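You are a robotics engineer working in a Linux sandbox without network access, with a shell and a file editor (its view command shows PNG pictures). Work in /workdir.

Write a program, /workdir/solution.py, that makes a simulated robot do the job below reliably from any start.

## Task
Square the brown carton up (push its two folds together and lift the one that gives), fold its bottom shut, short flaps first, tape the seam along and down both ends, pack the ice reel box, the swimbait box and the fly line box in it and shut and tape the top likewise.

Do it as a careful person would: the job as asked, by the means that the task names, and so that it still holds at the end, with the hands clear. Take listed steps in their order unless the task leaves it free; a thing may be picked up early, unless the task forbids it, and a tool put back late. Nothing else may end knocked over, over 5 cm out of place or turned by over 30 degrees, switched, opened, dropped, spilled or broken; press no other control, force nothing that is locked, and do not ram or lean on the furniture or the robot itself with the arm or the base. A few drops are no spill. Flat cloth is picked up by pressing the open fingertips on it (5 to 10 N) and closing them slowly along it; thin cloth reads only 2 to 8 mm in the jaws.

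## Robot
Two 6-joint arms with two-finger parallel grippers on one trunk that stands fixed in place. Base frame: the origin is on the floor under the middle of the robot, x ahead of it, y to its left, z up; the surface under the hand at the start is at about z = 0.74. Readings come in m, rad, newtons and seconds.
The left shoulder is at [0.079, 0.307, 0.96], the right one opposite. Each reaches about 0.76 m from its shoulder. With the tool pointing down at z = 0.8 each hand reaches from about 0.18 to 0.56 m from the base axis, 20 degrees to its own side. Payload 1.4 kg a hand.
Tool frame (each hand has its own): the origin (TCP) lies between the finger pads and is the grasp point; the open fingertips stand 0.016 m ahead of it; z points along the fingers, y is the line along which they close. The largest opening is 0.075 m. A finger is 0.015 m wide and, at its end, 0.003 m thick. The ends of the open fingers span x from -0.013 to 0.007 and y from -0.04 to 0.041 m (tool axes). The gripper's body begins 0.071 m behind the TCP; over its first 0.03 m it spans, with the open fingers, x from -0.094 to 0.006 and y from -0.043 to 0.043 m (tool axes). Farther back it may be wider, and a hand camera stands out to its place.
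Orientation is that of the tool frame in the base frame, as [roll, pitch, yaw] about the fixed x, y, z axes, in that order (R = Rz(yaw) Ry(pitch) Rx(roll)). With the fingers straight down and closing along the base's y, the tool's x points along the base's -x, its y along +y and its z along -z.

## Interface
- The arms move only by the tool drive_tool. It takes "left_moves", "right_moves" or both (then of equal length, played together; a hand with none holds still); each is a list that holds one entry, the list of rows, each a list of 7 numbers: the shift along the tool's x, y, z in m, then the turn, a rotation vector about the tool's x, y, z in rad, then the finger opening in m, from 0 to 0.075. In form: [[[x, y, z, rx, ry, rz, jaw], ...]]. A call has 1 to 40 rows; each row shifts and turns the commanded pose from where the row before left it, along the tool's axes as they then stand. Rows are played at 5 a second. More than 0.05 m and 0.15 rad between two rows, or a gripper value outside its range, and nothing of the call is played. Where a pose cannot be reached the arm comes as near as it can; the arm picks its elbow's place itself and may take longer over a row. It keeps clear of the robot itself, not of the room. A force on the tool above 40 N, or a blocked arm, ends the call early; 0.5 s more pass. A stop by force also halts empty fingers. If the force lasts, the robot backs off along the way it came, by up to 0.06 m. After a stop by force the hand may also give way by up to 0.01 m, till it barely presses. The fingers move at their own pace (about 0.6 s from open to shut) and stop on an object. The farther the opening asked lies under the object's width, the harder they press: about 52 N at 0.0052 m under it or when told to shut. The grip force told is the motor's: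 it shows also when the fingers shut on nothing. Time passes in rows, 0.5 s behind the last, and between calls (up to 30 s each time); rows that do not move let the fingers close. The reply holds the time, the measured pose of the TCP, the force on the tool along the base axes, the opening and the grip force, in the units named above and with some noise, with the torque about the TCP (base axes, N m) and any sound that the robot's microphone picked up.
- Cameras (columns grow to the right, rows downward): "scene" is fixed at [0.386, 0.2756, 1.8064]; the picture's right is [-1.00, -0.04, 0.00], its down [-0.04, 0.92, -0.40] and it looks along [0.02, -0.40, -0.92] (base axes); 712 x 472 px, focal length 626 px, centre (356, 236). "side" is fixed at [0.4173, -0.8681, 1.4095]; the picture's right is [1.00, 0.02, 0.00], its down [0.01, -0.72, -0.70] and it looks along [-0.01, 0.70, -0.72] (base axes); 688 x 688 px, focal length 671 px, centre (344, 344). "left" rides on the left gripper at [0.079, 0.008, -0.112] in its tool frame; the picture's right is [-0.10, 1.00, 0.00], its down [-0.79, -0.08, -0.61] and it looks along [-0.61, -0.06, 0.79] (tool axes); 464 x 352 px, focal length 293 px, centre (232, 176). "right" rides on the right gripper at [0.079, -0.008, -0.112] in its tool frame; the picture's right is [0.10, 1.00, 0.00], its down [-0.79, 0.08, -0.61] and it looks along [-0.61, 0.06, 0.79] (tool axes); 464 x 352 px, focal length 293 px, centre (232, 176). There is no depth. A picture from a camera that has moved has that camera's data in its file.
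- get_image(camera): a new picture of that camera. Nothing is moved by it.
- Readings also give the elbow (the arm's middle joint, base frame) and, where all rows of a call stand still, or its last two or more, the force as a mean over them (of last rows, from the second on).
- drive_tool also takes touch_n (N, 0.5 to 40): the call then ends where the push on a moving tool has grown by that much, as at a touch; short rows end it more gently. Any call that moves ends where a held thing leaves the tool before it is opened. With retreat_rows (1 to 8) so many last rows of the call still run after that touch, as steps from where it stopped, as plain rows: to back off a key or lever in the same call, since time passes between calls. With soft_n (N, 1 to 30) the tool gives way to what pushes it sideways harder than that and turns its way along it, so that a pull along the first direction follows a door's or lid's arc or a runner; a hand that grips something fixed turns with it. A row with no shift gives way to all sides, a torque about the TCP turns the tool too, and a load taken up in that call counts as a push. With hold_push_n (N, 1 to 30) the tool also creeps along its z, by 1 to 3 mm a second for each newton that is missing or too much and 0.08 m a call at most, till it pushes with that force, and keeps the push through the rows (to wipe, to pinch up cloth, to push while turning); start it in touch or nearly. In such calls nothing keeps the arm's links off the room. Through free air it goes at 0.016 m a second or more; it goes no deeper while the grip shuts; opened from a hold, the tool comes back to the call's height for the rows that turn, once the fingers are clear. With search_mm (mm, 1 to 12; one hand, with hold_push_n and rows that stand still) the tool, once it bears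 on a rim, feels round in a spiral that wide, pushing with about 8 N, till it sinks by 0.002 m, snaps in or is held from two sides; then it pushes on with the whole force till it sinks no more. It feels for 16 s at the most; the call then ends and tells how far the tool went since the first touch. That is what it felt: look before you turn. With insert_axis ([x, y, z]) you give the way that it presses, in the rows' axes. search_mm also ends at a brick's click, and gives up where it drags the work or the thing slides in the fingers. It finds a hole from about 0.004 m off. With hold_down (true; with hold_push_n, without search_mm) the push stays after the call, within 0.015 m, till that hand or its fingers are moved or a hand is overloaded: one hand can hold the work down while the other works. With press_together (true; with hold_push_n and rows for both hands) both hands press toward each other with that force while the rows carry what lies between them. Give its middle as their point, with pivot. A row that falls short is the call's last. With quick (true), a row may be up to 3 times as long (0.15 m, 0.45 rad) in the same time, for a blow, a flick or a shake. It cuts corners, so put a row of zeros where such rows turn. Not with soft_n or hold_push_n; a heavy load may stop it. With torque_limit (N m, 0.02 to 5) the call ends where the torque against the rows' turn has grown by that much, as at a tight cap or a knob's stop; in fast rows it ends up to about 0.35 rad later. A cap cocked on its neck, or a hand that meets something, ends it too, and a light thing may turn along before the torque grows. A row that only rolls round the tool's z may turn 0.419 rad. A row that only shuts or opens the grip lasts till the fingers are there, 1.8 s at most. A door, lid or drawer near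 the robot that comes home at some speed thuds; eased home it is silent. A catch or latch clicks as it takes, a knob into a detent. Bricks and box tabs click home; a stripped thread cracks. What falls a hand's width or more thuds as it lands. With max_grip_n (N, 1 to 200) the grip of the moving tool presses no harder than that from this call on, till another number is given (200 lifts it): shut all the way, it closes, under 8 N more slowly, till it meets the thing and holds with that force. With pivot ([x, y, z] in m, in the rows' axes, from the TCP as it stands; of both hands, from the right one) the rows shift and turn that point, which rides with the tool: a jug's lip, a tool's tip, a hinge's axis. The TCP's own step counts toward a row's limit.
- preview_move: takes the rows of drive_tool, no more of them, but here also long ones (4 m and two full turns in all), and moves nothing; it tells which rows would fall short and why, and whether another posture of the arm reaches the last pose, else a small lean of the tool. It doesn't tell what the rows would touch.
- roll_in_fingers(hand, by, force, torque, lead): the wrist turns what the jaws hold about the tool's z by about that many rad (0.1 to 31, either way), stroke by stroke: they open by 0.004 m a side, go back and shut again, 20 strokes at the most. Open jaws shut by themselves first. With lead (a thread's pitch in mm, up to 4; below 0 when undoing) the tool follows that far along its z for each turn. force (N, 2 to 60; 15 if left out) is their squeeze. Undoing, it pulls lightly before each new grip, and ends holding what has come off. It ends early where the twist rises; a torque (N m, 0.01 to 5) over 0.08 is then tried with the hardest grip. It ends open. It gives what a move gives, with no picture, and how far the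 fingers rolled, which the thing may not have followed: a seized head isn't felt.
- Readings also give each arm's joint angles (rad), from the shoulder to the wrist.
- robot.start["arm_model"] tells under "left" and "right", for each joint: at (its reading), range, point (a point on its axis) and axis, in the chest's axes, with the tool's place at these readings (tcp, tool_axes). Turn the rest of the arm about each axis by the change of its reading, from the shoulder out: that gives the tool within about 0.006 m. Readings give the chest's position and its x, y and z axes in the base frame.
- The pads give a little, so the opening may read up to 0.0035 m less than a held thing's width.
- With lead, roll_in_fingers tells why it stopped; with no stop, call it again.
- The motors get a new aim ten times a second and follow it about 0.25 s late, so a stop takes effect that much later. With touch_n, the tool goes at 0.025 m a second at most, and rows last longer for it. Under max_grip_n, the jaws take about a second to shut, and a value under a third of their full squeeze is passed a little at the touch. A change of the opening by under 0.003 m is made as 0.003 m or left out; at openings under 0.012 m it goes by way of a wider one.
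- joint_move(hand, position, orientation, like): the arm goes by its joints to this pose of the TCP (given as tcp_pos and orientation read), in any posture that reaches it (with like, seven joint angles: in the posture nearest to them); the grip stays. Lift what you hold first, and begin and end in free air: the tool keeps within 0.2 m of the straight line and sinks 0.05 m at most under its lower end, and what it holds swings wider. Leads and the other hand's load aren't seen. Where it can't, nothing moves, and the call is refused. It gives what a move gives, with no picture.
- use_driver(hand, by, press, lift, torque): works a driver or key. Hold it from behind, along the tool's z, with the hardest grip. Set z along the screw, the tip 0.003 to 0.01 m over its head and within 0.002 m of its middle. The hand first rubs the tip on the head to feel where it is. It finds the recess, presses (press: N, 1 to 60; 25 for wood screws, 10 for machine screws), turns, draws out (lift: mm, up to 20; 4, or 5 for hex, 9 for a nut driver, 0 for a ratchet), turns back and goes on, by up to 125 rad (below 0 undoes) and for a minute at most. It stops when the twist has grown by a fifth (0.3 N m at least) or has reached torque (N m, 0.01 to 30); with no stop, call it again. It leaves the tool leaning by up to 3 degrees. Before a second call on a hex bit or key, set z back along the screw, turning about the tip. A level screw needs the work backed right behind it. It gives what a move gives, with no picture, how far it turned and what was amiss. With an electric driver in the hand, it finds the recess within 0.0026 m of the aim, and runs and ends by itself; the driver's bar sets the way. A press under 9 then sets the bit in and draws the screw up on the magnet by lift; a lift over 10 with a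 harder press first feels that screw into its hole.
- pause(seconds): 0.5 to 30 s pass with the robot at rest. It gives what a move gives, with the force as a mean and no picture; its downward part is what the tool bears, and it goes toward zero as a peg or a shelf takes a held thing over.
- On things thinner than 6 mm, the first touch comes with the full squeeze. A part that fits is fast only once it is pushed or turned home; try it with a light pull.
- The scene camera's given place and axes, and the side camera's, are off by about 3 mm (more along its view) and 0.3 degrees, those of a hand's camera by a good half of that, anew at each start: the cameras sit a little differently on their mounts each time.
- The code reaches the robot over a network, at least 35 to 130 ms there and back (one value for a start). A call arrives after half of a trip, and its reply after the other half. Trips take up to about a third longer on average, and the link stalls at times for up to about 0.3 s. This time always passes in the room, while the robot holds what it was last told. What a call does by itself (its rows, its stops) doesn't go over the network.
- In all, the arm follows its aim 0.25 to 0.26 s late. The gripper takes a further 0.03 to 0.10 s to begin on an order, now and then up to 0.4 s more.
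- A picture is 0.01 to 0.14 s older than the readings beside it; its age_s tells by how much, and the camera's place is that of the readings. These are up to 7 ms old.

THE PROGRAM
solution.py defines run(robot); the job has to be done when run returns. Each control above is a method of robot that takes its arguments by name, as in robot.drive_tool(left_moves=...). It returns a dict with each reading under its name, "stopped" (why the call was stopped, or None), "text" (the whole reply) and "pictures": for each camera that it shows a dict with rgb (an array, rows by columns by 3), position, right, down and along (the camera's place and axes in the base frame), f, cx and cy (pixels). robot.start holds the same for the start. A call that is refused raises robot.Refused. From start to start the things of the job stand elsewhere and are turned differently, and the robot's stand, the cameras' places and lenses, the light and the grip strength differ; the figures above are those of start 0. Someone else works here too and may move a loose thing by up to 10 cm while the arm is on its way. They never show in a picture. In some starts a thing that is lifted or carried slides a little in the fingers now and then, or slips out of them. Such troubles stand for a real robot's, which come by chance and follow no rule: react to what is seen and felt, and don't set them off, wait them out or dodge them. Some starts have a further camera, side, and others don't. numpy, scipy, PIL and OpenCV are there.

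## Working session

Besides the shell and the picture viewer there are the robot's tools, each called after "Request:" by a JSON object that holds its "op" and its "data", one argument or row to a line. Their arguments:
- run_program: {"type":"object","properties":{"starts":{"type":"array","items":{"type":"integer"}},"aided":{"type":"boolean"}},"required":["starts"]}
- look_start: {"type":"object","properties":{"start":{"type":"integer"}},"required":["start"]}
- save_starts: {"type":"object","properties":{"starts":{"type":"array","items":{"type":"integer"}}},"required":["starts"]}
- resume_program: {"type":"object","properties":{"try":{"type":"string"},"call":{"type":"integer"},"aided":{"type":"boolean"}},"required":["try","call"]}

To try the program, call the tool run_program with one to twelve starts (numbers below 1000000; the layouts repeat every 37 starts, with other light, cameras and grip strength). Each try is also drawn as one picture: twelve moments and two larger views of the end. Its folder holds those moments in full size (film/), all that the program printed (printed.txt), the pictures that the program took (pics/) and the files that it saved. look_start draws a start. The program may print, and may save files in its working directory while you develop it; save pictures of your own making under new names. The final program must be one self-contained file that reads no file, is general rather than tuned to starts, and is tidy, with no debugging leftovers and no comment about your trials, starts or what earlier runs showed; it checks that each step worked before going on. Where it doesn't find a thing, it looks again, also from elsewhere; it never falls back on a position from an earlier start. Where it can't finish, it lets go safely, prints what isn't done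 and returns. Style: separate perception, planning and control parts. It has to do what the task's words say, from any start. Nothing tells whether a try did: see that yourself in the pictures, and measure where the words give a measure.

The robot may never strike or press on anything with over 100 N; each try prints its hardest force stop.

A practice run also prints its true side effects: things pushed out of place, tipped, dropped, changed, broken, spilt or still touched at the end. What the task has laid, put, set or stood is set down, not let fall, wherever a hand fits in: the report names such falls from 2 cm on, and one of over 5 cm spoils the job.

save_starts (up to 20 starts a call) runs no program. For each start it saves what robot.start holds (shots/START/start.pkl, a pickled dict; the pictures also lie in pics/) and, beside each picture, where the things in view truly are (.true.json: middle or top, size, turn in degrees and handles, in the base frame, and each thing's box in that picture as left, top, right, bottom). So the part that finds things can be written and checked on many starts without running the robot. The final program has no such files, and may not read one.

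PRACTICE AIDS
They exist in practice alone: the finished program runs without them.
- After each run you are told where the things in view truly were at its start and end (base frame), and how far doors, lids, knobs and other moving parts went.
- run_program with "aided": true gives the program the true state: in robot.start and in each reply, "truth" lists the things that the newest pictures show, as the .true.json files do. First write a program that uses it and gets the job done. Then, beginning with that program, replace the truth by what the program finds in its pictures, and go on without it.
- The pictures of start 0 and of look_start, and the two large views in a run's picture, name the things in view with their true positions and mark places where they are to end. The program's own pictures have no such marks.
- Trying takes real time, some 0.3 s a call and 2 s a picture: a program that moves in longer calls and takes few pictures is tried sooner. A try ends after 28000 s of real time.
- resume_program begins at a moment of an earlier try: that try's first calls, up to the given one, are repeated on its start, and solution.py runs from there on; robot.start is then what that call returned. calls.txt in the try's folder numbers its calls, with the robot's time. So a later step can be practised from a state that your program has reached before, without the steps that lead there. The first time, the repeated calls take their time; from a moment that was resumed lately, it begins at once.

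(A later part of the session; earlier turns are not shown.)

```bash
cd /workdir && cat src/46_plan_items.py src/10_geometry.py
```

```text
# ----------------------------------------------------------------------------------------------
# Planning: picking boxes up, setting them aside and packing them
# ----------------------------------------------------------------------------------------------

HOVER, HOOK_DEPTH = 0.055, 0.013
FLOOR, SNUG = -0.045, 0.07
BOX_HANDY, GUN_HANDY = vec(0.38, 0.26, TABLE), vec(0.4, -0.48, TABLE)
# The ends of the carton stay free, so that the short flaps can be creased deep into it.
PACKING = {"ice reel box": upright(0.031 * Y, 0),
           "fly line box": upright(-0.032 * Y, 0),
           "swimbait box": upright(0 * Y, SHUT)}


def width_in(box, grip):
    return 2 * np.abs(grip[:3, 1]) @ box.solids[0].half


def box_grips(box):
    """Tool poses in a box's frame that take it by two upright faces, and how much speaks against each."""
    half, up = box.solids[0].half, np.rint(box.frame[2, :3])
    tilt, camera, along = grid(np.arange(-60, 61, 5) * DEG, vec(-1, 1), vec(-0.6, -0.3, 0, 0.3, 0.6))
    grips, costs = [], []
    for closing in np.eye(3):
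        if closing @ up == 0 and closing @ half < 0.03:
            length = cross(up, closing)
            axes = tool_axes(swung(-up, length, tilt), camera[:, None] * swung(length, up, tilt))
            spots = along[:, None] * length * half + (np.abs(up) @ half - 0.023) * up
            grips.append(placed(TIP, axes, spots))
            costs.append(0.12 * np.abs(along) + 0.03 * np.abs(tilt))
    return np.concatenate(grips), np.concatenate(costs)


def picks(scene, name, hand):
    """The grips with which a hand can take a box where it lies, and their worth."""
    box = scene.things[name]
    grips, costs = box_grips(box)
    tools = box.frame @ grips
    score = worth(hand, [tools, shifted(tools, HOVER * Z)], OPEN, scene.blocks(name), slack=0.004)
    balls = arm_balls(hand, tools, OPEN)
    room = np.minimum(clearance(balls[:, PALM], [TABLE_BLOCK] + box.blocks()),
                      clearance(balls, [scene.carton.hull()]) - 0.005)
    score = np.minimum(score, PER_METRE * room)
    keep = (score > LEAST) & (clearance(balls, [TABLE_BLOCK]) > 0.002)
    return grips[keep], score[keep], costs[keep]


def parking_spots(scene, name, keep_free, count=72):
    """Poses for a box in easy reach of the left hand, away from other things and from some blocks."""
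    box = scene.things[name]
    frames = scattered(box.frame, spots_in((0.24, 0.62), (0.1, 0.45), 0.025), np.arange(0, 360, 30) * DEG)
    rim = apply(frames, box.solids[0].rim(0, 0.03))
    points = with_radii(rim, np.zeros(rim.shape[1]))
    inland = scene.inland(rim).min(axis=1)
    room = np.min([clearance(points, scene.blocks(name)) - 0.03, clearance(points, keep_free), inland - 0.015], axis=0)
    reach = np.linalg.norm(frames[:, :2, 3] - ARM_BASE["left"][:2], axis=1)
    score = 2 * np.minimum(room, 0.02) + 0.3 * np.minimum(inland, 0.07) - np.maximum(np.abs(reach - 0.33) - 0.07, 0)
    order = np.argsort(0.15 * gap(frames, box.frame)[0] - score)
    return frames[order[room[order] > min(0, max(room.max() - 0.005, -0.01))][:count]]


def free_spot(scene, name, hand, grip, goal):
    """The goal for a held box, or the nearest free pose if something else has come to lie there."""
    box, blocks = scene.things[name], scene.blocks(name) + TRUNK
    frames = shifted(goal, np.column_stack(grid(*[np.arange(-8, 9) * 0.02] * 2, [0])))
    rim, tools = apply(frames, box.solids[0].rim(0, 0.02)), frames @ grip
    room = np.minimum(clearance(with_radii(rim, np.zeros(rim.shape[1])), blocks), scene.inland(rim).min(axis=1) + 0.015)
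    distance = gap(frames, goal)[0]
    free = worth(hand, [tools, shifted(tools, HOVER * Z)], OPEN, blocks, slack=0.006) > 0
    free &= room > np.where(distance > 0.01, 0.015, 0)
    return frames[np.argmin(distance + ~free)]


def plan_transfer(scene, name, goals):
    """A hand, its grip on a box and one of the goals, for a move across the table."""
    plans = []
    for hand in HANDS:
        grips, first, costs = picks(scene, name, hand)
        for rank, goal in enumerate(goals if len(grips) else ()):
            tools = goal @ grips
            score = worth(hand, [tools, shifted(tools, HOVER * Z)], OPEN, scene.blocks(name), score=first)
            rating = np.where(score > LEAST, 1 + np.minimum(score, 0.25) - costs - 0.0005 * rank, 0)
            plans.append((rating.max(), hand, grips[rating.argmax()], goal))
    return plans[best(vec(0, *[plan[0] for plan in plans]), "move the " + name) - 1][1:]


def slide_gains(scene, name, ways):
    """How much it helps to slide a thing by each of these shifts, in view of what it would run into."""
    thing = scene.things[name]
    rim = np.vstack([block.rim(0, 0.03) for block in thing.solids])
    swept = np.concatenate([apply(shifted(thing.frame, share * ways), rim) for share in (0.3, 0.6, 1)], axis=1)
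    room = np.minimum(clearance(with_radii(swept, np.zeros(swept.shape[1])), scene.blocks(name) + TRUNK),
                      scene.inland(swept).min(axis=1))
    middles, handy = thing.frame[:2, 3] + ways[:, :2], GUN_HANDY if name == GUN else BOX_HANDY
    return 10 * np.minimum(room, 0.015) - np.linalg.norm(middles - handy[:2], axis=1)


def plan_hook(scene, name):
    """A stroke in which slanting fingers reach over the far edge of a box and draw it nearer; and the box's shift."""
    box, blocks, leanings = scene.things[name], scene.blocks(name) + [TABLE_BLOCK], attitudes(range(20, 61, 10), 20)
    faces = np.vstack([np.eye(3), -np.eye(3)])
    face, length = grid(np.flatnonzero(np.abs(faces @ box.frame[2, :3]) < 0.5), vec(0.04, 0.07, 0.11))
    normals = faces[face] @ box.frame[:3, :3].T
    gains = slide_gains(scene, name, -(length[:, None] + 0.01) * normals)

    def hook(choice):
        hand, k = choice
        edge = apply(box.frame, (faces[face[k]] + np.rint(box.frame[2, :3])) * box.solids[0].half) - HOOK_DEPTH * Z
        pick, behind = grid(np.flatnonzero((leanings[:, :, 2] @ normals[k] > 0.2) & (leanings[:, 2, 0] < 0.25)),
                            vec(0.02, 0.03, 0.04))
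        first = placed(TIP, leanings[pick], edge + behind[:, None] * normals[k])
        last = placed(TIP, leanings[pick], edge - (length[k] - 0.015) * normals[k])
        tools = np.array([shifted(first, 0.04 * Z), *(between(first, last, share) for share in np.linspace(0, 1, 5)),
                          shifted(last, 0.01 * normals[k] + 0.04 * Z)])
        score = worth(hand, tools, 0, blocks, score=PER_METRE * clearance(arm_balls(hand, first, 0), box.blocks()))
        rating = np.minimum(score, 0.2) - 0.1 * np.abs(leanings[pick, :, 2] @ cross(Z, normals[k])) - behind
        chosen = best(np.where(score > LEAST, 1 + rating, 0), "reach behind the " + name)
        return rating[chosen] + 4 * gains[k], Stroke(hand, tools[:, chosen]), -length[k] * normals[k]

    helpful = np.flatnonzero(gains > slide_gains(scene, name, np.zeros((1, 3)))[0] + 0.01)
    return best_plan(hook, itertools.product(HANDS, some(helpful, f"to draw the {name} to")))[1:]


def plan_pull(scene, name):
    """A stroke that draws a thing from beyond a good grip's reach toward where it is handy; and the thing's shift.

    Where the fingers cannot get behind the thing, they press on its top.
    """
    if name in ITEMS:
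        with contextlib.suppress(NoWay):
            return plan_hook(scene, name)
    top = scene.things[name].blocks()[-1].frame[:3, 3] * (1, 1, 2) - TABLE * Z
    length, turn = grid(vec(0.05, 0.08, 0.12), np.arange(0, 360, 15) * DEG)
    ways, axes = length[:, None] * swung(X, Y, turn), attitudes(range(0, 61, 10), 20)
    gains, blocks = slide_gains(scene, name, ways), scene.blocks(name) + [TABLE_BLOCK]

    def pull(choice):
        hand, k = choice
        spots = top - (0.012 * unit(ways[k]) if name in ITEMS else 0) + np.linspace(0, 1, 4)[:, None] * ways[k]
        score = worth(hand, [placed(TIP, axes, spot) for spot in (spots[0] + 0.03 * Z, *spots)], 0, blocks)
        score -= 0.5 * np.maximum(np.abs(axes[:, 2, 0]) - 0.45, 0)
        stroke = pressed_along(hand, axes[best(score, "reach the " + name)], spots, 10 if name == GUN else 4)
        return min(score.max(), 0.2) + 4 * gains[k], stroke, ways[k]

    return best_plan(pull, itertools.product(HANDS, np.argsort(-gains)[:6]))[1:]


def backed(board, depth):
    """A board made thicker on its outer face, so that it cannot pass between the balls that stand for a hand."""
    return Block(board.frame @ pose(depth / 2 * Z), 2 * board.half + depth * Z)


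def packing_ways(carton, box, level):
    """Ways for a box from over the carton down to its place, by moment and candidate, and how much speaks against each.

    The hand fills the carton nearly from end to end, so the box may lean, dip and shift a little to suit it.
    """
    spot = PACKING[box.name]
    lean, half_turn, dip, shift = grid(np.unique(np.sign(spot[1, 3]) * vec(8, 12, 16)) * DEG, vec(0, np.pi),
                                       np.linspace(-10, 10, 9) * DEG, np.linspace(-0.008, 0.008, 5))
    up = np.rint(box.frame[2, :3])
    length = Y if up[0] else X
    axes = (rot(lean[:, None] * X) @ spot[:3, :3] @ rot(dip[:, None] * Y) @ rot(half_turn[:, None] * Z)
            @ np.array([length, cross(up, length), up]))
    heights = level - (axes[:, 2] @ box.corners().T).min(axis=1)
    goals = pose(apply(spot, shift[:, None] * X) + heights[:, None] * Z, axes)
    over = (crease(Y)[2] + FLAP + 0.015 - level) * Z - 0.5 * spot[1, 3] * Y
    ways = np.array([shifted(goals, rise) for rise in (over, over / 2 + 0.0275 * Z, 0.055 * Z, 0.025 * Z, 0 * Z)])
    return carton.frame @ ways, 0.1 * np.abs(lean) + 0.25 * np.abs(dip) + 2 * np.abs(shift)


def plan_packing(scene, name, level, held=None):
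    """The worth, the hand, its grip on a box, and the box's way down to a level in the carton.

    Held is the hand and the grip, if the box has been taken already.
    """
    carton, box, plans = scene.carton, scene.things[name], []
    blocks = scene.blocks(CARTON, *ITEMS) + [backed(board, 0.02) for board in carton.blocks()]
    ways, against = packing_ways(carton, box, level)
    for hand in held[:1] if held else HANDS:
        grips, first, costs = (held[1][None], vec(AMPLE), vec(0)) if held else picks(scene, name, hand)
        way, grip = np.nonzero(np.abs((ways[-1, :, None] @ grips)[..., 2, 0]) < 0.25)
        if len(way):
            tools = ways[::-1, way] @ grips[grip]
            score = worth(hand, tools, width_in(box, grips[0]) + 0.006, blocks, slack=0.005 if held else 0.001)
            rating = 2 * np.minimum(score, 0.2) + 0.2 * np.minimum(first[grip], 0.2) - 0.2 * costs[grip] - against[way]
            k = np.argmax(rating + (score > (LEAST if held else SNUG)))
            plans.append((score[k] * (held is not None or score[k] > SNUG), hand, grips[grip[k]], ways[:, way[k]]))
    return plans[best(vec(0, *[plan[0] for plan in plans]), "pack the " + name) - 1]


def packing_stands(scene, name, level):
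    """Poses on the table from which a box can be packed, for one that cannot be from where it lies."""
    box = scene.things[name]
    spots = (spot for spot in parking_spots(scene, name, [scene.carton.hull()], 240)[::5]
             if planned_worth(plan_packing, scene.having(at(box, spot)), name, level))
    return list(itertools.islice(spots, 8))


"""Square a flat carton up, shut and tape its bottom, pack three boxes in it, then shut and tape its top.

The parts, in order: geometry and the models of arms and things; perception, which fits those models to pictures;
planning, which rates candidate moves; and control, which plays them and checks what has come of each.
"""
import contextlib
import copy
import functools
import itertools
import re

import cv2
import numpy as np
from scipy import ndimage
from scipy.linalg import block_diag
from scipy.spatial import ConvexHull
from scipy.spatial.transform import Rotation

# ----------------------------------------------------------------------------------------------
# Geometry: poses are 4 x 4 matrices in the base frame (or stacks of them), lengths in m, angles in rad
# ----------------------------------------------------------------------------------------------

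X, Y, Z = np.eye(3)
DEG = np.pi / 180
HANDS = ("left", "right")
SIDE = {"left": 1.0, "right": -1.0}
OTHER = {"left": "right", "right": "left"}


def vec(*values):
    return np.array(values, float)


def unit(v):
    return v / np.linalg.norm(v, axis=-1, keepdims=True)


def dot(a, b):
    return np.sum(a * b, axis=-1)


def cross(a, b):
    return a[..., [1, 2, 0]] * b[..., [2, 0, 1]] - a[..., [2, 0, 1]] * b[..., [1, 2, 0]]


def swung(first, second, angle):
    """The direction that lies so far from the first toward the second, which is square to it."""
    angle = np.asarray(angle)[..., None]
    return np.cos(angle) * first + np.sin(angle) * second


def heading(direction):
    return np.arctan2(direction[..., 1], direction[..., 0])


def rot(rotvec):
    rotvec = np.asarray(rotvec, float)
    if rotvec.ndim == 1:
        return cv2.Rodrigues(rotvec)[0]
    return Rotation.from_rotvec(rotvec.reshape(-1, 3)).as_matrix().reshape(rotvec.shape + (3,))


def rotvec_of(matrix):
    return Rotation.from_matrix(matrix[:3, :3]).as_rotvec()


def pose(position=(0, 0, 0), axes=np.eye(3)):
    result = np.zeros(np.broadcast_shapes(np.shape(position)[:-1], axes.shape[:-2]) + (4, 4))
    result[..., :3, :3], result[..., :3, 3], result[..., 3, 3] = axes, position, 1
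    return result


def upright(position, yaw):
    return pose(position, rot(np.asarray(yaw)[..., None] * Z))


def inverse(frame):
    axes = np.swapaxes(frame[..., :3, :3], -1, -2)
    return pose(-dot(axes, frame[..., None, :3, 3]), axes)


def apply(frame, points):
    """One point, or rows of points, carried from a frame (or from each of a stack) into its parent."""
    points = np.asarray(points, float)
    origin = frame[..., :3, 3] if points.ndim == 1 else frame[..., None, :3, 3]
    return points @ np.swapaxes(frame[..., :3, :3], -1, -2) + origin


def shifted(frame, by):
    return pose(frame[..., :3, 3] + by, frame[..., :3, :3])


def turned(frame, rotvec, about):
    return pose(about, rot(rotvec)) @ shifted(frame, -np.asarray(about))


def between(first, second, share):
    share = np.asarray(share)[..., None]
    turn = rotvec_of(first[:3, :3].T @ second[:3, :3])
    return pose(first[:3, 3] + share * (second[:3, 3] - first[:3, 3]), first[:3, :3] @ rot(share * turn))


def gap(first, second):
    """Distance and angle between two poses."""
    cosine = (np.sum(first[..., :3, :3] * second[..., :3, :3], axis=(-1, -2)) - 1) / 2
    return np.linalg.norm(second[..., :3, 3] - first[..., :3, 3], axis=-1), np.arccos(np.clip(cosine, -1, 1))


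def tool_axes(along, toward_camera):
    """Tool orientation with the fingers along one direction and the tool's x nearest to another."""
    y = unit(cross(along, toward_camera))
    z = np.broadcast_to(unit(along), y.shape)
    return np.stack([cross(y, z), y, z], axis=-1)


def placed(point, axes, at):
    """The pose with these axes that brings one of its own points to a place."""
    return pose(at - dot(axes, np.asarray(point)[..., None, :]), axes)


def grid(*ranges):
    """All combinations of the values, as one flat array for each range."""
    return [values.ravel() for values in np.meshgrid(*ranges, indexing="ij")]
```

```bash
cd /workdir && cat src/60_rig.py src/62_lookout.py
```

```text
# ----------------------------------------------------------------------------------------------
# Control: the arms
# ----------------------------------------------------------------------------------------------

ROW_TIME, MOST_ROWS = 0.2, 40


def thinned(start, path, shift, turn):
    """Few of a way's poses, with about this shift or turn between them."""
    poses = np.array([start, *path])
    distance, angle = gap(poses[:-1], poses[1:])
    cost = np.append(0, np.cumsum(np.maximum(np.maximum(distance / shift, angle / turn), 1e-6)))
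    places = np.interp(np.linspace(0, cost[-1], int(np.ceil(1.05 * cost[-1])) + 1)[1:], cost, np.arange(len(poses)))
    return [between(poses[k], poses[k + 1], place - k)
            for place, k in zip(places, np.minimum(places.astype(int), len(poses) - 2))]


class Rig:
    """The robot, driven by the true poses of its hands."""

    def __init__(self, robot, scene):
        self.robot, self.scene, self.reading = robot, scene, robot.start
        self.calibration = Calibration(robot.start)
        self.sent = {hand: read_pose(robot.start, hand) for hand in HANDS}
        self.openings = dict.fromkeys(HANDS, OPEN)
        self.held, self.fallen, self.heard = {}, set(), []
        eyes = [picture["position"] for camera, picture in robot.start["pictures"].items() if camera not in HANDS]
        self.rests = {hand: plan_rest(hand, eyes) for hand in HANDS}

    def at(self, hand):
        return self.calibration.true(hand, read_pose(self.reading, hand))

    def gap(self, hand):
        return self.reading[hand + "_finger_gap"]

    def force(self, hand):
        return np.array(self.reading[hand + "_contact_force"])

    def load(self, hand):
        if hand in self.held:
            name, grip = self.held[hand]
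            return self.scene.things[name].load(grip)

    def balls(self, hand):
        return arm_balls(hand, self.at(hand), self.gap(hand), self.load(hand))

    def view(self, camera, picture=None):
        picture = picture or self.robot.get_image(camera=camera)["pictures"][camera]
        return View(camera, picture, self.calibration, [arm_balls(h, self.at(h), self.gap(h)) for h in HANDS])

    def bearing(self, hand, tools):
        """The poses to aim at, so that a heavy load does not pull the hand down from these."""
        name, grip = self.held.get(hand, (None, None))
        return pressing(hand, tools, GUN_WEIGHT * Z, apply(inverse(grip), GUN_WEIGHT_POINT)) if name == GUN else tools

    def follow(self, paths, speed=0.1, spin=0.6, still=0, **options):
        """Move hands together through equally many poses each. Gives whether a wanted touch has ended the move."""
        aims = {hand: np.array([self.sent[hand], *self.calibration.read(hand, self.bearing(hand, np.array(path)))])
                for hand, path in paths.items()}
        distance, angle = np.max([gap(path[:-1], path[1:]) for path in aims.values()], axis=0)
        counts = np.ceil(np.maximum(distance / speed, angle / spin) / ROW_TIME - 0.02).astype(int)
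        steps = [(k, (n + 1) / count) for k, count in enumerate(counts) for n in range(count)]
        steps += [(len(counts) - 1, 1)] * max(still, not steps)
        for first in range(0, len(steps), MOST_ROWS):
            moves = {}
            for hand, path in aims.items():
                rows = []
                for k, share in steps[first:first + MOST_ROWS]:
                    aim = between(path[k], path[k + 1], share)
                    step, self.sent[hand] = inverse(self.sent[hand]) @ aim, aim
                    rows.append([float(value) for value in (*step[:3, 3], *rotvec_of(step), self.openings[hand])])
                moves[hand + "_moves"] = [rows]
            trouble = self.call(self.robot.drive_tool, **moves, **options)
            if trouble:
                self.sent.update({hand: read_pose(self.reading, hand) for hand in paths})
                if "touch_n" in options and "as was asked" in trouble:
                    return True
                raise Mishap(trouble)
        return False

    def lower(self, hand, tools, leeway=0.008):
        """Take a hand gently down through some poses; it may bear on something only at about the last one's height."""
        if self.follow({hand: tools}, 0.03, touch_n=10) and self.at(hand)[2, 3] > tools[-1][2, 3] + leeway:
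            raise Mishap(f"the {hand} hand has met something on its way down")

    def call(self, control, **arguments):
        """Gives what has cut the call short, if anything."""
        try:
            self.reading = control(**arguments)
        except self.robot.Refused as refusal:
            return "refused: " + str(refusal)
        lines, trouble = self.reading["text"].split("\n"), self.reading["stopped"]
        self.heard += [sound for line in lines if line.startswith("heard") for sound in re.findall(r"\w+", line)]
        if trouble:
            self.sent = {hand: read_pose(self.reading, hand) for hand in HANDS}
        for hand, (name, grip) in list(self.held.items()):
            thing, frame = self.scene.things[name], self.at(hand) @ inverse(grip)
            if self.gap(hand) < 0.012 or f"({hand} hand): the held thing left" in str(trouble):
                self.fallen.add(self.release(hand))
                frame, trouble = thing.resting(frame), f"the {name} has slipped out of the fingers"
            self.scene.put(at(thing, frame))
        return trouble or next((line for line in lines if "out of reach" in line), None)

    def hold(self, hand, name, grip, tool):
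        """Note that a hand has taken a thing with its tool at a pose, and give the pose at which the thing lay."""
        self.held[hand] = name, grip
        self.fallen.discard(name)
        return tool @ inverse(grip)

    def release(self, hand):
        """Note that a hand carries its load no longer, and give the load's name."""
        return self.held.pop(hand)[0]

    def play(self, *strokes, **manner):
        return self.follow({stroke.hand: stroke.aims() for stroke in strokes}, **manner)

    def pause(self, seconds):
        if trouble := self.call(self.robot.pause, seconds=seconds):
            raise Mishap(trouble)

    def set_fingers(self, hand, opening, force=200, rows=4):
        self.openings[hand] = opening
        trouble = self.call(self.robot.drive_tool, max_grip_n=force,
                            **{hand + "_moves": [[[0.0] * 6 + [float(opening)]] * rows]})
        if trouble and "left the tool" not in trouble:
            raise Mishap(trouble)

    def rooms(self, hand, opening):
        """The clearances of an arm from each thing, the table and the robot, as a function of its tool's poses."""
        load, other = self.load(hand), self.balls(OTHER[hand])
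        scene = self.scene.without(*[name for name, _ in self.held.values()])
        groups = [scene.blocks(*set(scene.things) - {name}) for name in scene.things] + [[TABLE_BLOCK]]
        groups += [scene.carton.blocks()] if CARTON in scene.things else []

        def rooms(tools):
            balls = arm_balls(hand, tools, opening, load)
            from_things = [clearance(balls, group) for group in groups]
            return np.stack([*from_things, own_room(balls), spacing(balls, other) - 0.03], -1)

        return rooms

    def travel(self, hand, goal, opening=None):
        """Take a hand through free air to a pose; the other arm makes way if it has to."""
        opening = self.openings[hand] if opening is None else opening
        self.make_way(hand, [goal])
        rooms = self.rooms(hand, self.gap(hand) if hand in self.held else max(opening, self.gap(hand)))
        path = free_path(hand, self.at(hand), goal, rooms)
        if path is None:
            raise Mishap(f"the {hand} arm finds no free way")
        self.openings[hand] = opening
        speed, spin = (0.16, 0.55) if hand in self.held else (0.24, 0.72)
        self.follow({hand: thinned(self.at(hand), path, speed * ROW_TIME, spin * ROW_TIME)}, speed, spin, still=1)
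        distance, angle = gap(self.sent[hand], read_pose(self.reading, hand))
        if distance > 0.02 and hand not in self.held:
            raise Mishap(f"something holds the {hand} hand back")
        if (distance > 0.004 or angle > 2 * DEG) and hand not in self.held:
            self.sent[hand] = read_pose(self.reading, hand)
            self.follow({hand: [goal]}, still=1)

    def make_way(self, hand, tools):
        """Draw the other arm back if it is idle and near any of these poses."""
        other = OTHER[hand]
        near = spacing(arm_balls(hand, np.array(tools), OPEN, self.load(hand)), self.balls(other)).min() < 0.06
        if near and other not in self.held and not self.resting(other):
            self.rest(other)

    def resting(self, hand):
        return gap(self.at(hand), self.rests[hand])[0] < 0.03

    def rest(self, *hands):
        for hand in hands:
            if not self.resting(hand):
                self.travel(hand, self.rests[hand])

    def withdraw(self):
        """Stop pressing with both hands at once, and back each out of whatever it has stopped in."""
        with contextlib.suppress(Mishap):
            self.follow({hand: [self.at(hand)] for hand in HANDS}, 0.06)
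        scene = self.scene.without(*[name for name, _ in self.held.values()])
        for hand in HANDS:
            if hand not in self.held and self.reading[hand + "_gripper_force"] > 2 and self.gap(hand) > BOARD / 3:
                self.set_fingers(hand, min(self.gap(hand) + 0.025, OPEN))
        for hand in sorted(HANDS, key=lambda hand: hand not in self.held):
            if self.rooms(hand, self.gap(hand))(self.at(hand)).min() < 0.02:
                way = plan_withdrawal(scene, hand, self.at(hand), self.gap(hand), self.balls(OTHER[hand]),
                                      self.load(hand))
                with contextlib.suppress(Mishap):
                    self.follow({hand: [way]}, 0.06)


# ----------------------------------------------------------------------------------------------
# Control: taking pictures and keeping the scene up to date
# ----------------------------------------------------------------------------------------------

SEARCH_SPOTS = (("right", 0.43, -0.5), ("left", 0.45, 0.2), ("left", 0.62, 0.1), ("right", 0.45, -0.2),
                ("left", 0.3, 0.1), ("right", 0.3, -0.45), ("left", 0.45, 0.38), ("right", 0.55, -0.62),
                ("right", 0.65, -0.2))
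SURE, LIKELY, FAIR = 0.7, 0.45, 0.35
FEW_POINTS, BARE, STAYS_SHUT = 25, 0.05, 66 * DEG


class Lookout:
    def __init__(self, rig):
        self.rig, self.scene = rig, rig.scene
        self.fixed = [camera for camera in rig.calibration.cameras if camera not in HANDS]

    def views(self, *hands):
        """New pictures from the fixed cameras and from these hands where they are."""
        return [self.rig.view(camera) for camera in self.fixed + list(hands)]

    def look(self, hand, points, **wishes):
        """Take a hand's camera to where it sees the points."""
        rig = self.rig
        rig.travel(hand, plan_look(self.scene, hand, rig.calibration.mounts[hand], rig.at(hand), rig.balls(OTHER[hand]),
                                   points, **wishes))
        return rig.view(hand)

    def look_over(self, hand, x, y):
        return self.look(hand, np.column_stack(grid(x + vec(-0.12, 0, 0.12), y + vec(-0.13, 0, 0.13), [TABLE])),
                         distance=0.4)

    def survey(self):
        """Calibrate hands and cameras on the flat carton, and find everything."""
        rig, scene = self.rig, self.scene
        scene.put(at(Thing(LEAFLET, {}, [Block(pose((0.8, -0.1, 0.88)), (0.56, 1.0, 0.3))]), pose()))
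        views = [rig.view(camera, picture) for camera, picture in rig.reading["pictures"].items()]
        rig.rest(*HANDS)
        views += self.views()
        flat = Carton(frame=lying(upright(TABLE * Z, -SHUT), FLAT))
        for spots in np.array_split(np.arange(len(SEARCH_SPOTS)), 4):
            views += [self.look_over(*SEARCH_SPOTS[k]) for k in spots[:2]]
            rough = [view for view in views if view.camera not in HANDS]
            fits = [refined(rough, guess, TRUNK) for guess in guesses(views, flat, [flat.frame[:3, :3]])]
            scene.put(best_fit(fits).thing)
            for hand in HANDS:
                rig.rest(OTHER[hand])
                earlier = []
                for _ in range(5):
                    views.append(self.look(hand, scene.carton.hull().rim(0, 0.13), unlike=earlier, distance=0.36))
                    earlier.append(rig.at(hand))
            rig.rest(*HANDS)
            if rig.calibration.fit(views, scene.carton, TRUNK + PLINTHS).share > FAIR:
                break
        else:
            raise Stuck(f"the {CARTON} is nowhere to be seen")
        scene.put(right_way_round(views, scene.carton))
        scene.table = find_table(views)
        del scene.things[LEAFLET]
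        for thing in [leaflet(), tape_gun(), *map(item, ITEMS)]:
            scene.put(self.search([thing], [np.eye(3)], views))

    def search(self, shapes, attitudes, views):
        """Find a thing anywhere. Where these views don't show it, look again and from elsewhere.

        A spot at which a little of it seems to show is looked at next.
        """
        name, hands = shapes[0].name, [hand for hand in HANDS if hand not in self.rig.held]
        spots, hints, newer = [None] + [spot for spot in SEARCH_SPOTS if spot[0] in hands], [], []
        choices = [views]
        while True:
            for choice in choices:
                fit = best_fit(find(choice, shape, attitudes, self.scene.hiding(name)) for shape in shapes)
                if fit.hits >= FEW_POINTS and fit.share >= FAIR * (0.6 if name == LEAFLET else 1):
                    return fit.thing
            is_hint = fit.hits > FEW_POINTS / 3 and all(gap(hint, fit.thing.frame)[0] > 0.1 for hint in hints)
            if not newer:
                self.rig.rest(*HANDS)
            elif is_hint and len(hints) < 3:
                hints.append(fit.thing.frame)
                spots.insert(0, (max(hands, key=lambda hand: SIDE[hand] * hints[-1][1, 3]), *hints[-1][:2, 3]))
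            if not spots:
                raise Stuck(f"the {name} is nowhere to be seen")
            spot = spots.pop(0)
            newer += [self.look_over(*spot)] if spot else self.views()
            choices = [view for view in views if view.camera in HANDS] + newer, newer

    def look_over_boxes(self):
        """A view from above of the boxes on the table, which the carton may hide from the fixed cameras."""
        middles = [self.scene.things[name].frame[:3, 3] for name in ITEMS if name in self.scene.things]
        return [self.look("left", np.array(middles), facing=Z, distance=0.38)] if middles else []

    def check_boxes(self, views, but):
        """Someone may move a box to where a hand is about to go; these views must not show any at a new place."""
        for name in [name for name in ITEMS if name in self.scene.things and name != but]:
            box, hiding = self.scene.things[name], self.scene.hiding(name)
            fit = refined(views, box, hiding)
            if fit.share < SURE or fit.hits < FEW_POINTS:
                fit = best_fit([fit, find(views, box, [box.frame[:3, :3]], hiding)])
            if fit.hits >= FEW_POINTS and fit.share > 0.6 and gap(fit.thing.frame, box.frame)[0] > 0.02:
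                self.scene.put(nearest_twin(fit.thing, box.frame))
                raise Moved(f"the {name} is not where it was")

    def glance(self, name, views, *other_shapes):
        """Correct a thing's pose by these views. Gives False if they show that it is gone."""
        shapes, hiding = [self.scene.things[name], *other_shapes], self.scene.hiding(name)
        fit = best_fit(refined(views, shape, hiding) for shape in shapes)
        if fit.shown < FEW_POINTS:
            return True
        if fit.share < SURE:
            fit = best_fit([fit] + [find(views, shape, [shape.frame[:3, :3]], hiding) for shape in shapes])
        if fit.share < SURE and name in ITEMS:
            tipped = find(views, fit.thing, resting_attitudes(fit.thing), hiding)
            fit = tipped if tipped.share > max(SURE, fit.share + 0.15) and tipped.hits > fit.hits else fit
        if fit.share >= FAIR:
            self.scene.put(nearest_twin(fit.thing, shapes[0].frame))
        return fit.share >= FAIR

    def locate(self, name, views, *other_shapes):
        """Correct a thing's pose by these views, or find it anew if it is not there."""
        if not self.glance(name, views, *other_shapes):
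            self.find_anew(name, views, *other_shapes)
        return self.scene.things[name]

    def find_anew(self, name, views, *other_shapes):
        thing = self.scene.things[name]
        self.scene.put(nearest_twin(self.search([thing, *other_shapes], resting_attitudes(thing), views), thing.frame))

    def inspect(self, name, hands=None, *other_shapes):
        """Locate a thing with a hand's camera brought to look at it."""
        expected = self.scene.things[name]
        self.glance(name, self.views(), *other_shapes)
        thing = self.scene.things[name]
        points = apply(thing.frame, thing.corners())
        hands = hands or [max(set(HANDS) - set(self.rig.held), key=lambda hand: SIDE[hand] * points[:, 1].mean())]
        with self.scene.wary_of(expected):
            views = [self.look(hand, points) for hand in hands]
        return self.locate(name, views + self.views(), expected, *other_shapes)

    def inspect_load(self, hand, from_aside=False):
        """Find out how a thing sits in a hand's fingers; from aside, the other hand's camera sees how it is tilted."""
        rig, (name, _), other = self.rig, self.rig.held[hand], OTHER[hand]
        thing, tool, aside = self.scene.things[name], rig.at(hand), []
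        if from_aside:
            aside = [self.look(other, apply(thing.frame, thing.solids[0].corners()), distance=0.28,
                               facing=tool[:3, 1] * np.sign(tool[:3, 1] @ (ARM_BASE[other] - tool[:3, 3])))]
            aside[0].doubt = 0.02
        views, hiding = self.views(hand), self.scene.hiding(name)
        fit = refined(aside + views, thing, hiding, NARROWING, tool)
        if max(fit.share, refined(views, fit.thing, hiding, NARROWING[-1:], tool).share) < LIKELY:
            raise Mishap(f"the {name} has shifted in the fingers")
        self.scene.put(fit.thing)
        rig.held[hand] = name, inverse(fit.thing.frame) @ tool
        return rig.held[hand][1]

    def look_on_flaps(self, first):
        """Views of the standing carton's upper end from both hands, one after the other, and from the fixed cameras."""
        frame = self.scene.carton.rightward().frame
        points = apply(frame, np.column_stack(grid((-0.11, 0, 0.11), (-0.07, 0.07), [LID])))
        return [self.look(hand, points, facing=unit(Z - 0.7 * SIDE[hand] * frame[:3, 0]), distance=0.27)
                for hand in (first, OTHER[first]) if hand not in self.rig.held] + self.views()

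    def inspect_flaps(self, hand, flaps=(), angle=0):
        """Locate the standing carton and read its upper flaps, of which this hand may have folded some to an angle."""
        scene, before = self.scene, self.scene.carton.upper
        self.glance(CARTON, self.views(hand), scene.carton.folded(flaps, angle))
        scene.put(scene.carton.changed(upper=before))
        views = self.look_on_flaps(hand)
        carton = self.locate(CARTON, views, scene.carton.folded(flaps, angle))
        open_to_view = SHORTS + LONGS if carton.upper[list(LONGS)].max() < 20 * DEG else LONGS
        self.read_flaps(views, flaps, [index for index in open_to_view if index not in flaps])

    def read_flaps(self, views, flaps, untouched=()):
        """Read the angles of some upper flaps, and check those of untouched ones."""
        carton, hiding = self.scene.carton, self.scene.hiding(CARTON)
        for index in (*flaps, *untouched):
            carton = with_flap_read(views, carton, index, hiding, 7.0 if index in untouched else 2.0)
        self.scene.put(refined(views, carton, hiding, NARROWING[2:]).thing)

    def sees_shut(self, views):
        """Whether both long flaps, which have been pressed shut, are so in these views."""
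        self.scene.put(self.scene.carton.folded(range(4), SHUT))
        self.read_flaps(views, (), LONGS)
        return self.scene.carton.upper[list(LONGS)].min() > STAYS_SHUT

    def relocate_carton(self, views, closely):
        """Find the carton after a move that was cut short; one that lies may have opened or fallen flat."""
        carton = self.scene.carton
        unfolded = not carton.stands() and max(*carton.upper, *carton.lower) < 20 * DEG
        carton = self.locate(CARTON, views, *(opening_stages(carton.place()) if unfolded else ()))
        if closely and carton.stands():
            self.inspect_flaps("right")
        elif closely:
            self.inspect(CARTON)

    def sees_inside(self, hand, name):
        """Whether a box shows within the open carton, from where the hand is or else from right above."""
        carton, (colour, _) = self.scene.carton, ITEMS[name]
        if not carton.stands() or carton.lower.min() < 80 * DEG:
            return False
        points = apply(carton.frame, np.column_stack(grid(np.arange(-9, 10) / 100, np.arange(-6, 7) / 100, [0])))

        def shows(view):
            view.chroma -= TINT_IN_CARTON
            coloured = sample(view.like(colour), view.project(points)) > 0.5
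            return np.sum(view.clear_to(points, carton.blocks()) & coloured) > 8

        return shows(self.rig.view(hand)) or any(
            shows(self.look(hand, points[::7], facing=unit(Z + 0.3 * carton.frame[:3, :3] @ side))) for side in SIDES)

    def inspect_tape(self):
        """Whether the long flaps stay shut, and tape lies along the seam and down both ends."""
        self.rig.rest(*HANDS)
        carton, views = self.scene.carton, self.views()
        for hand, end in (("right", X), ("left", -X)):
            points = apply(carton.frame, [ON_END * end + LID * Z, ON_END * end - 0.01 * Z, LID * Z])
            views.append(self.look(hand, points, facing=carton.frame[:3, :3] @ unit(end + 0.2 * Z), distance=0.26))
        self.locate(CARTON, views)
        if not (self.sees_shut(views) or self.sees_shut(views + self.look_on_flaps("right"))):
            return False
        self.scene.put(self.scene.carton.folded(range(4), SHUT))
        return not np.any(tape_contrasts(views, self.scene.carton) < BARE)
```

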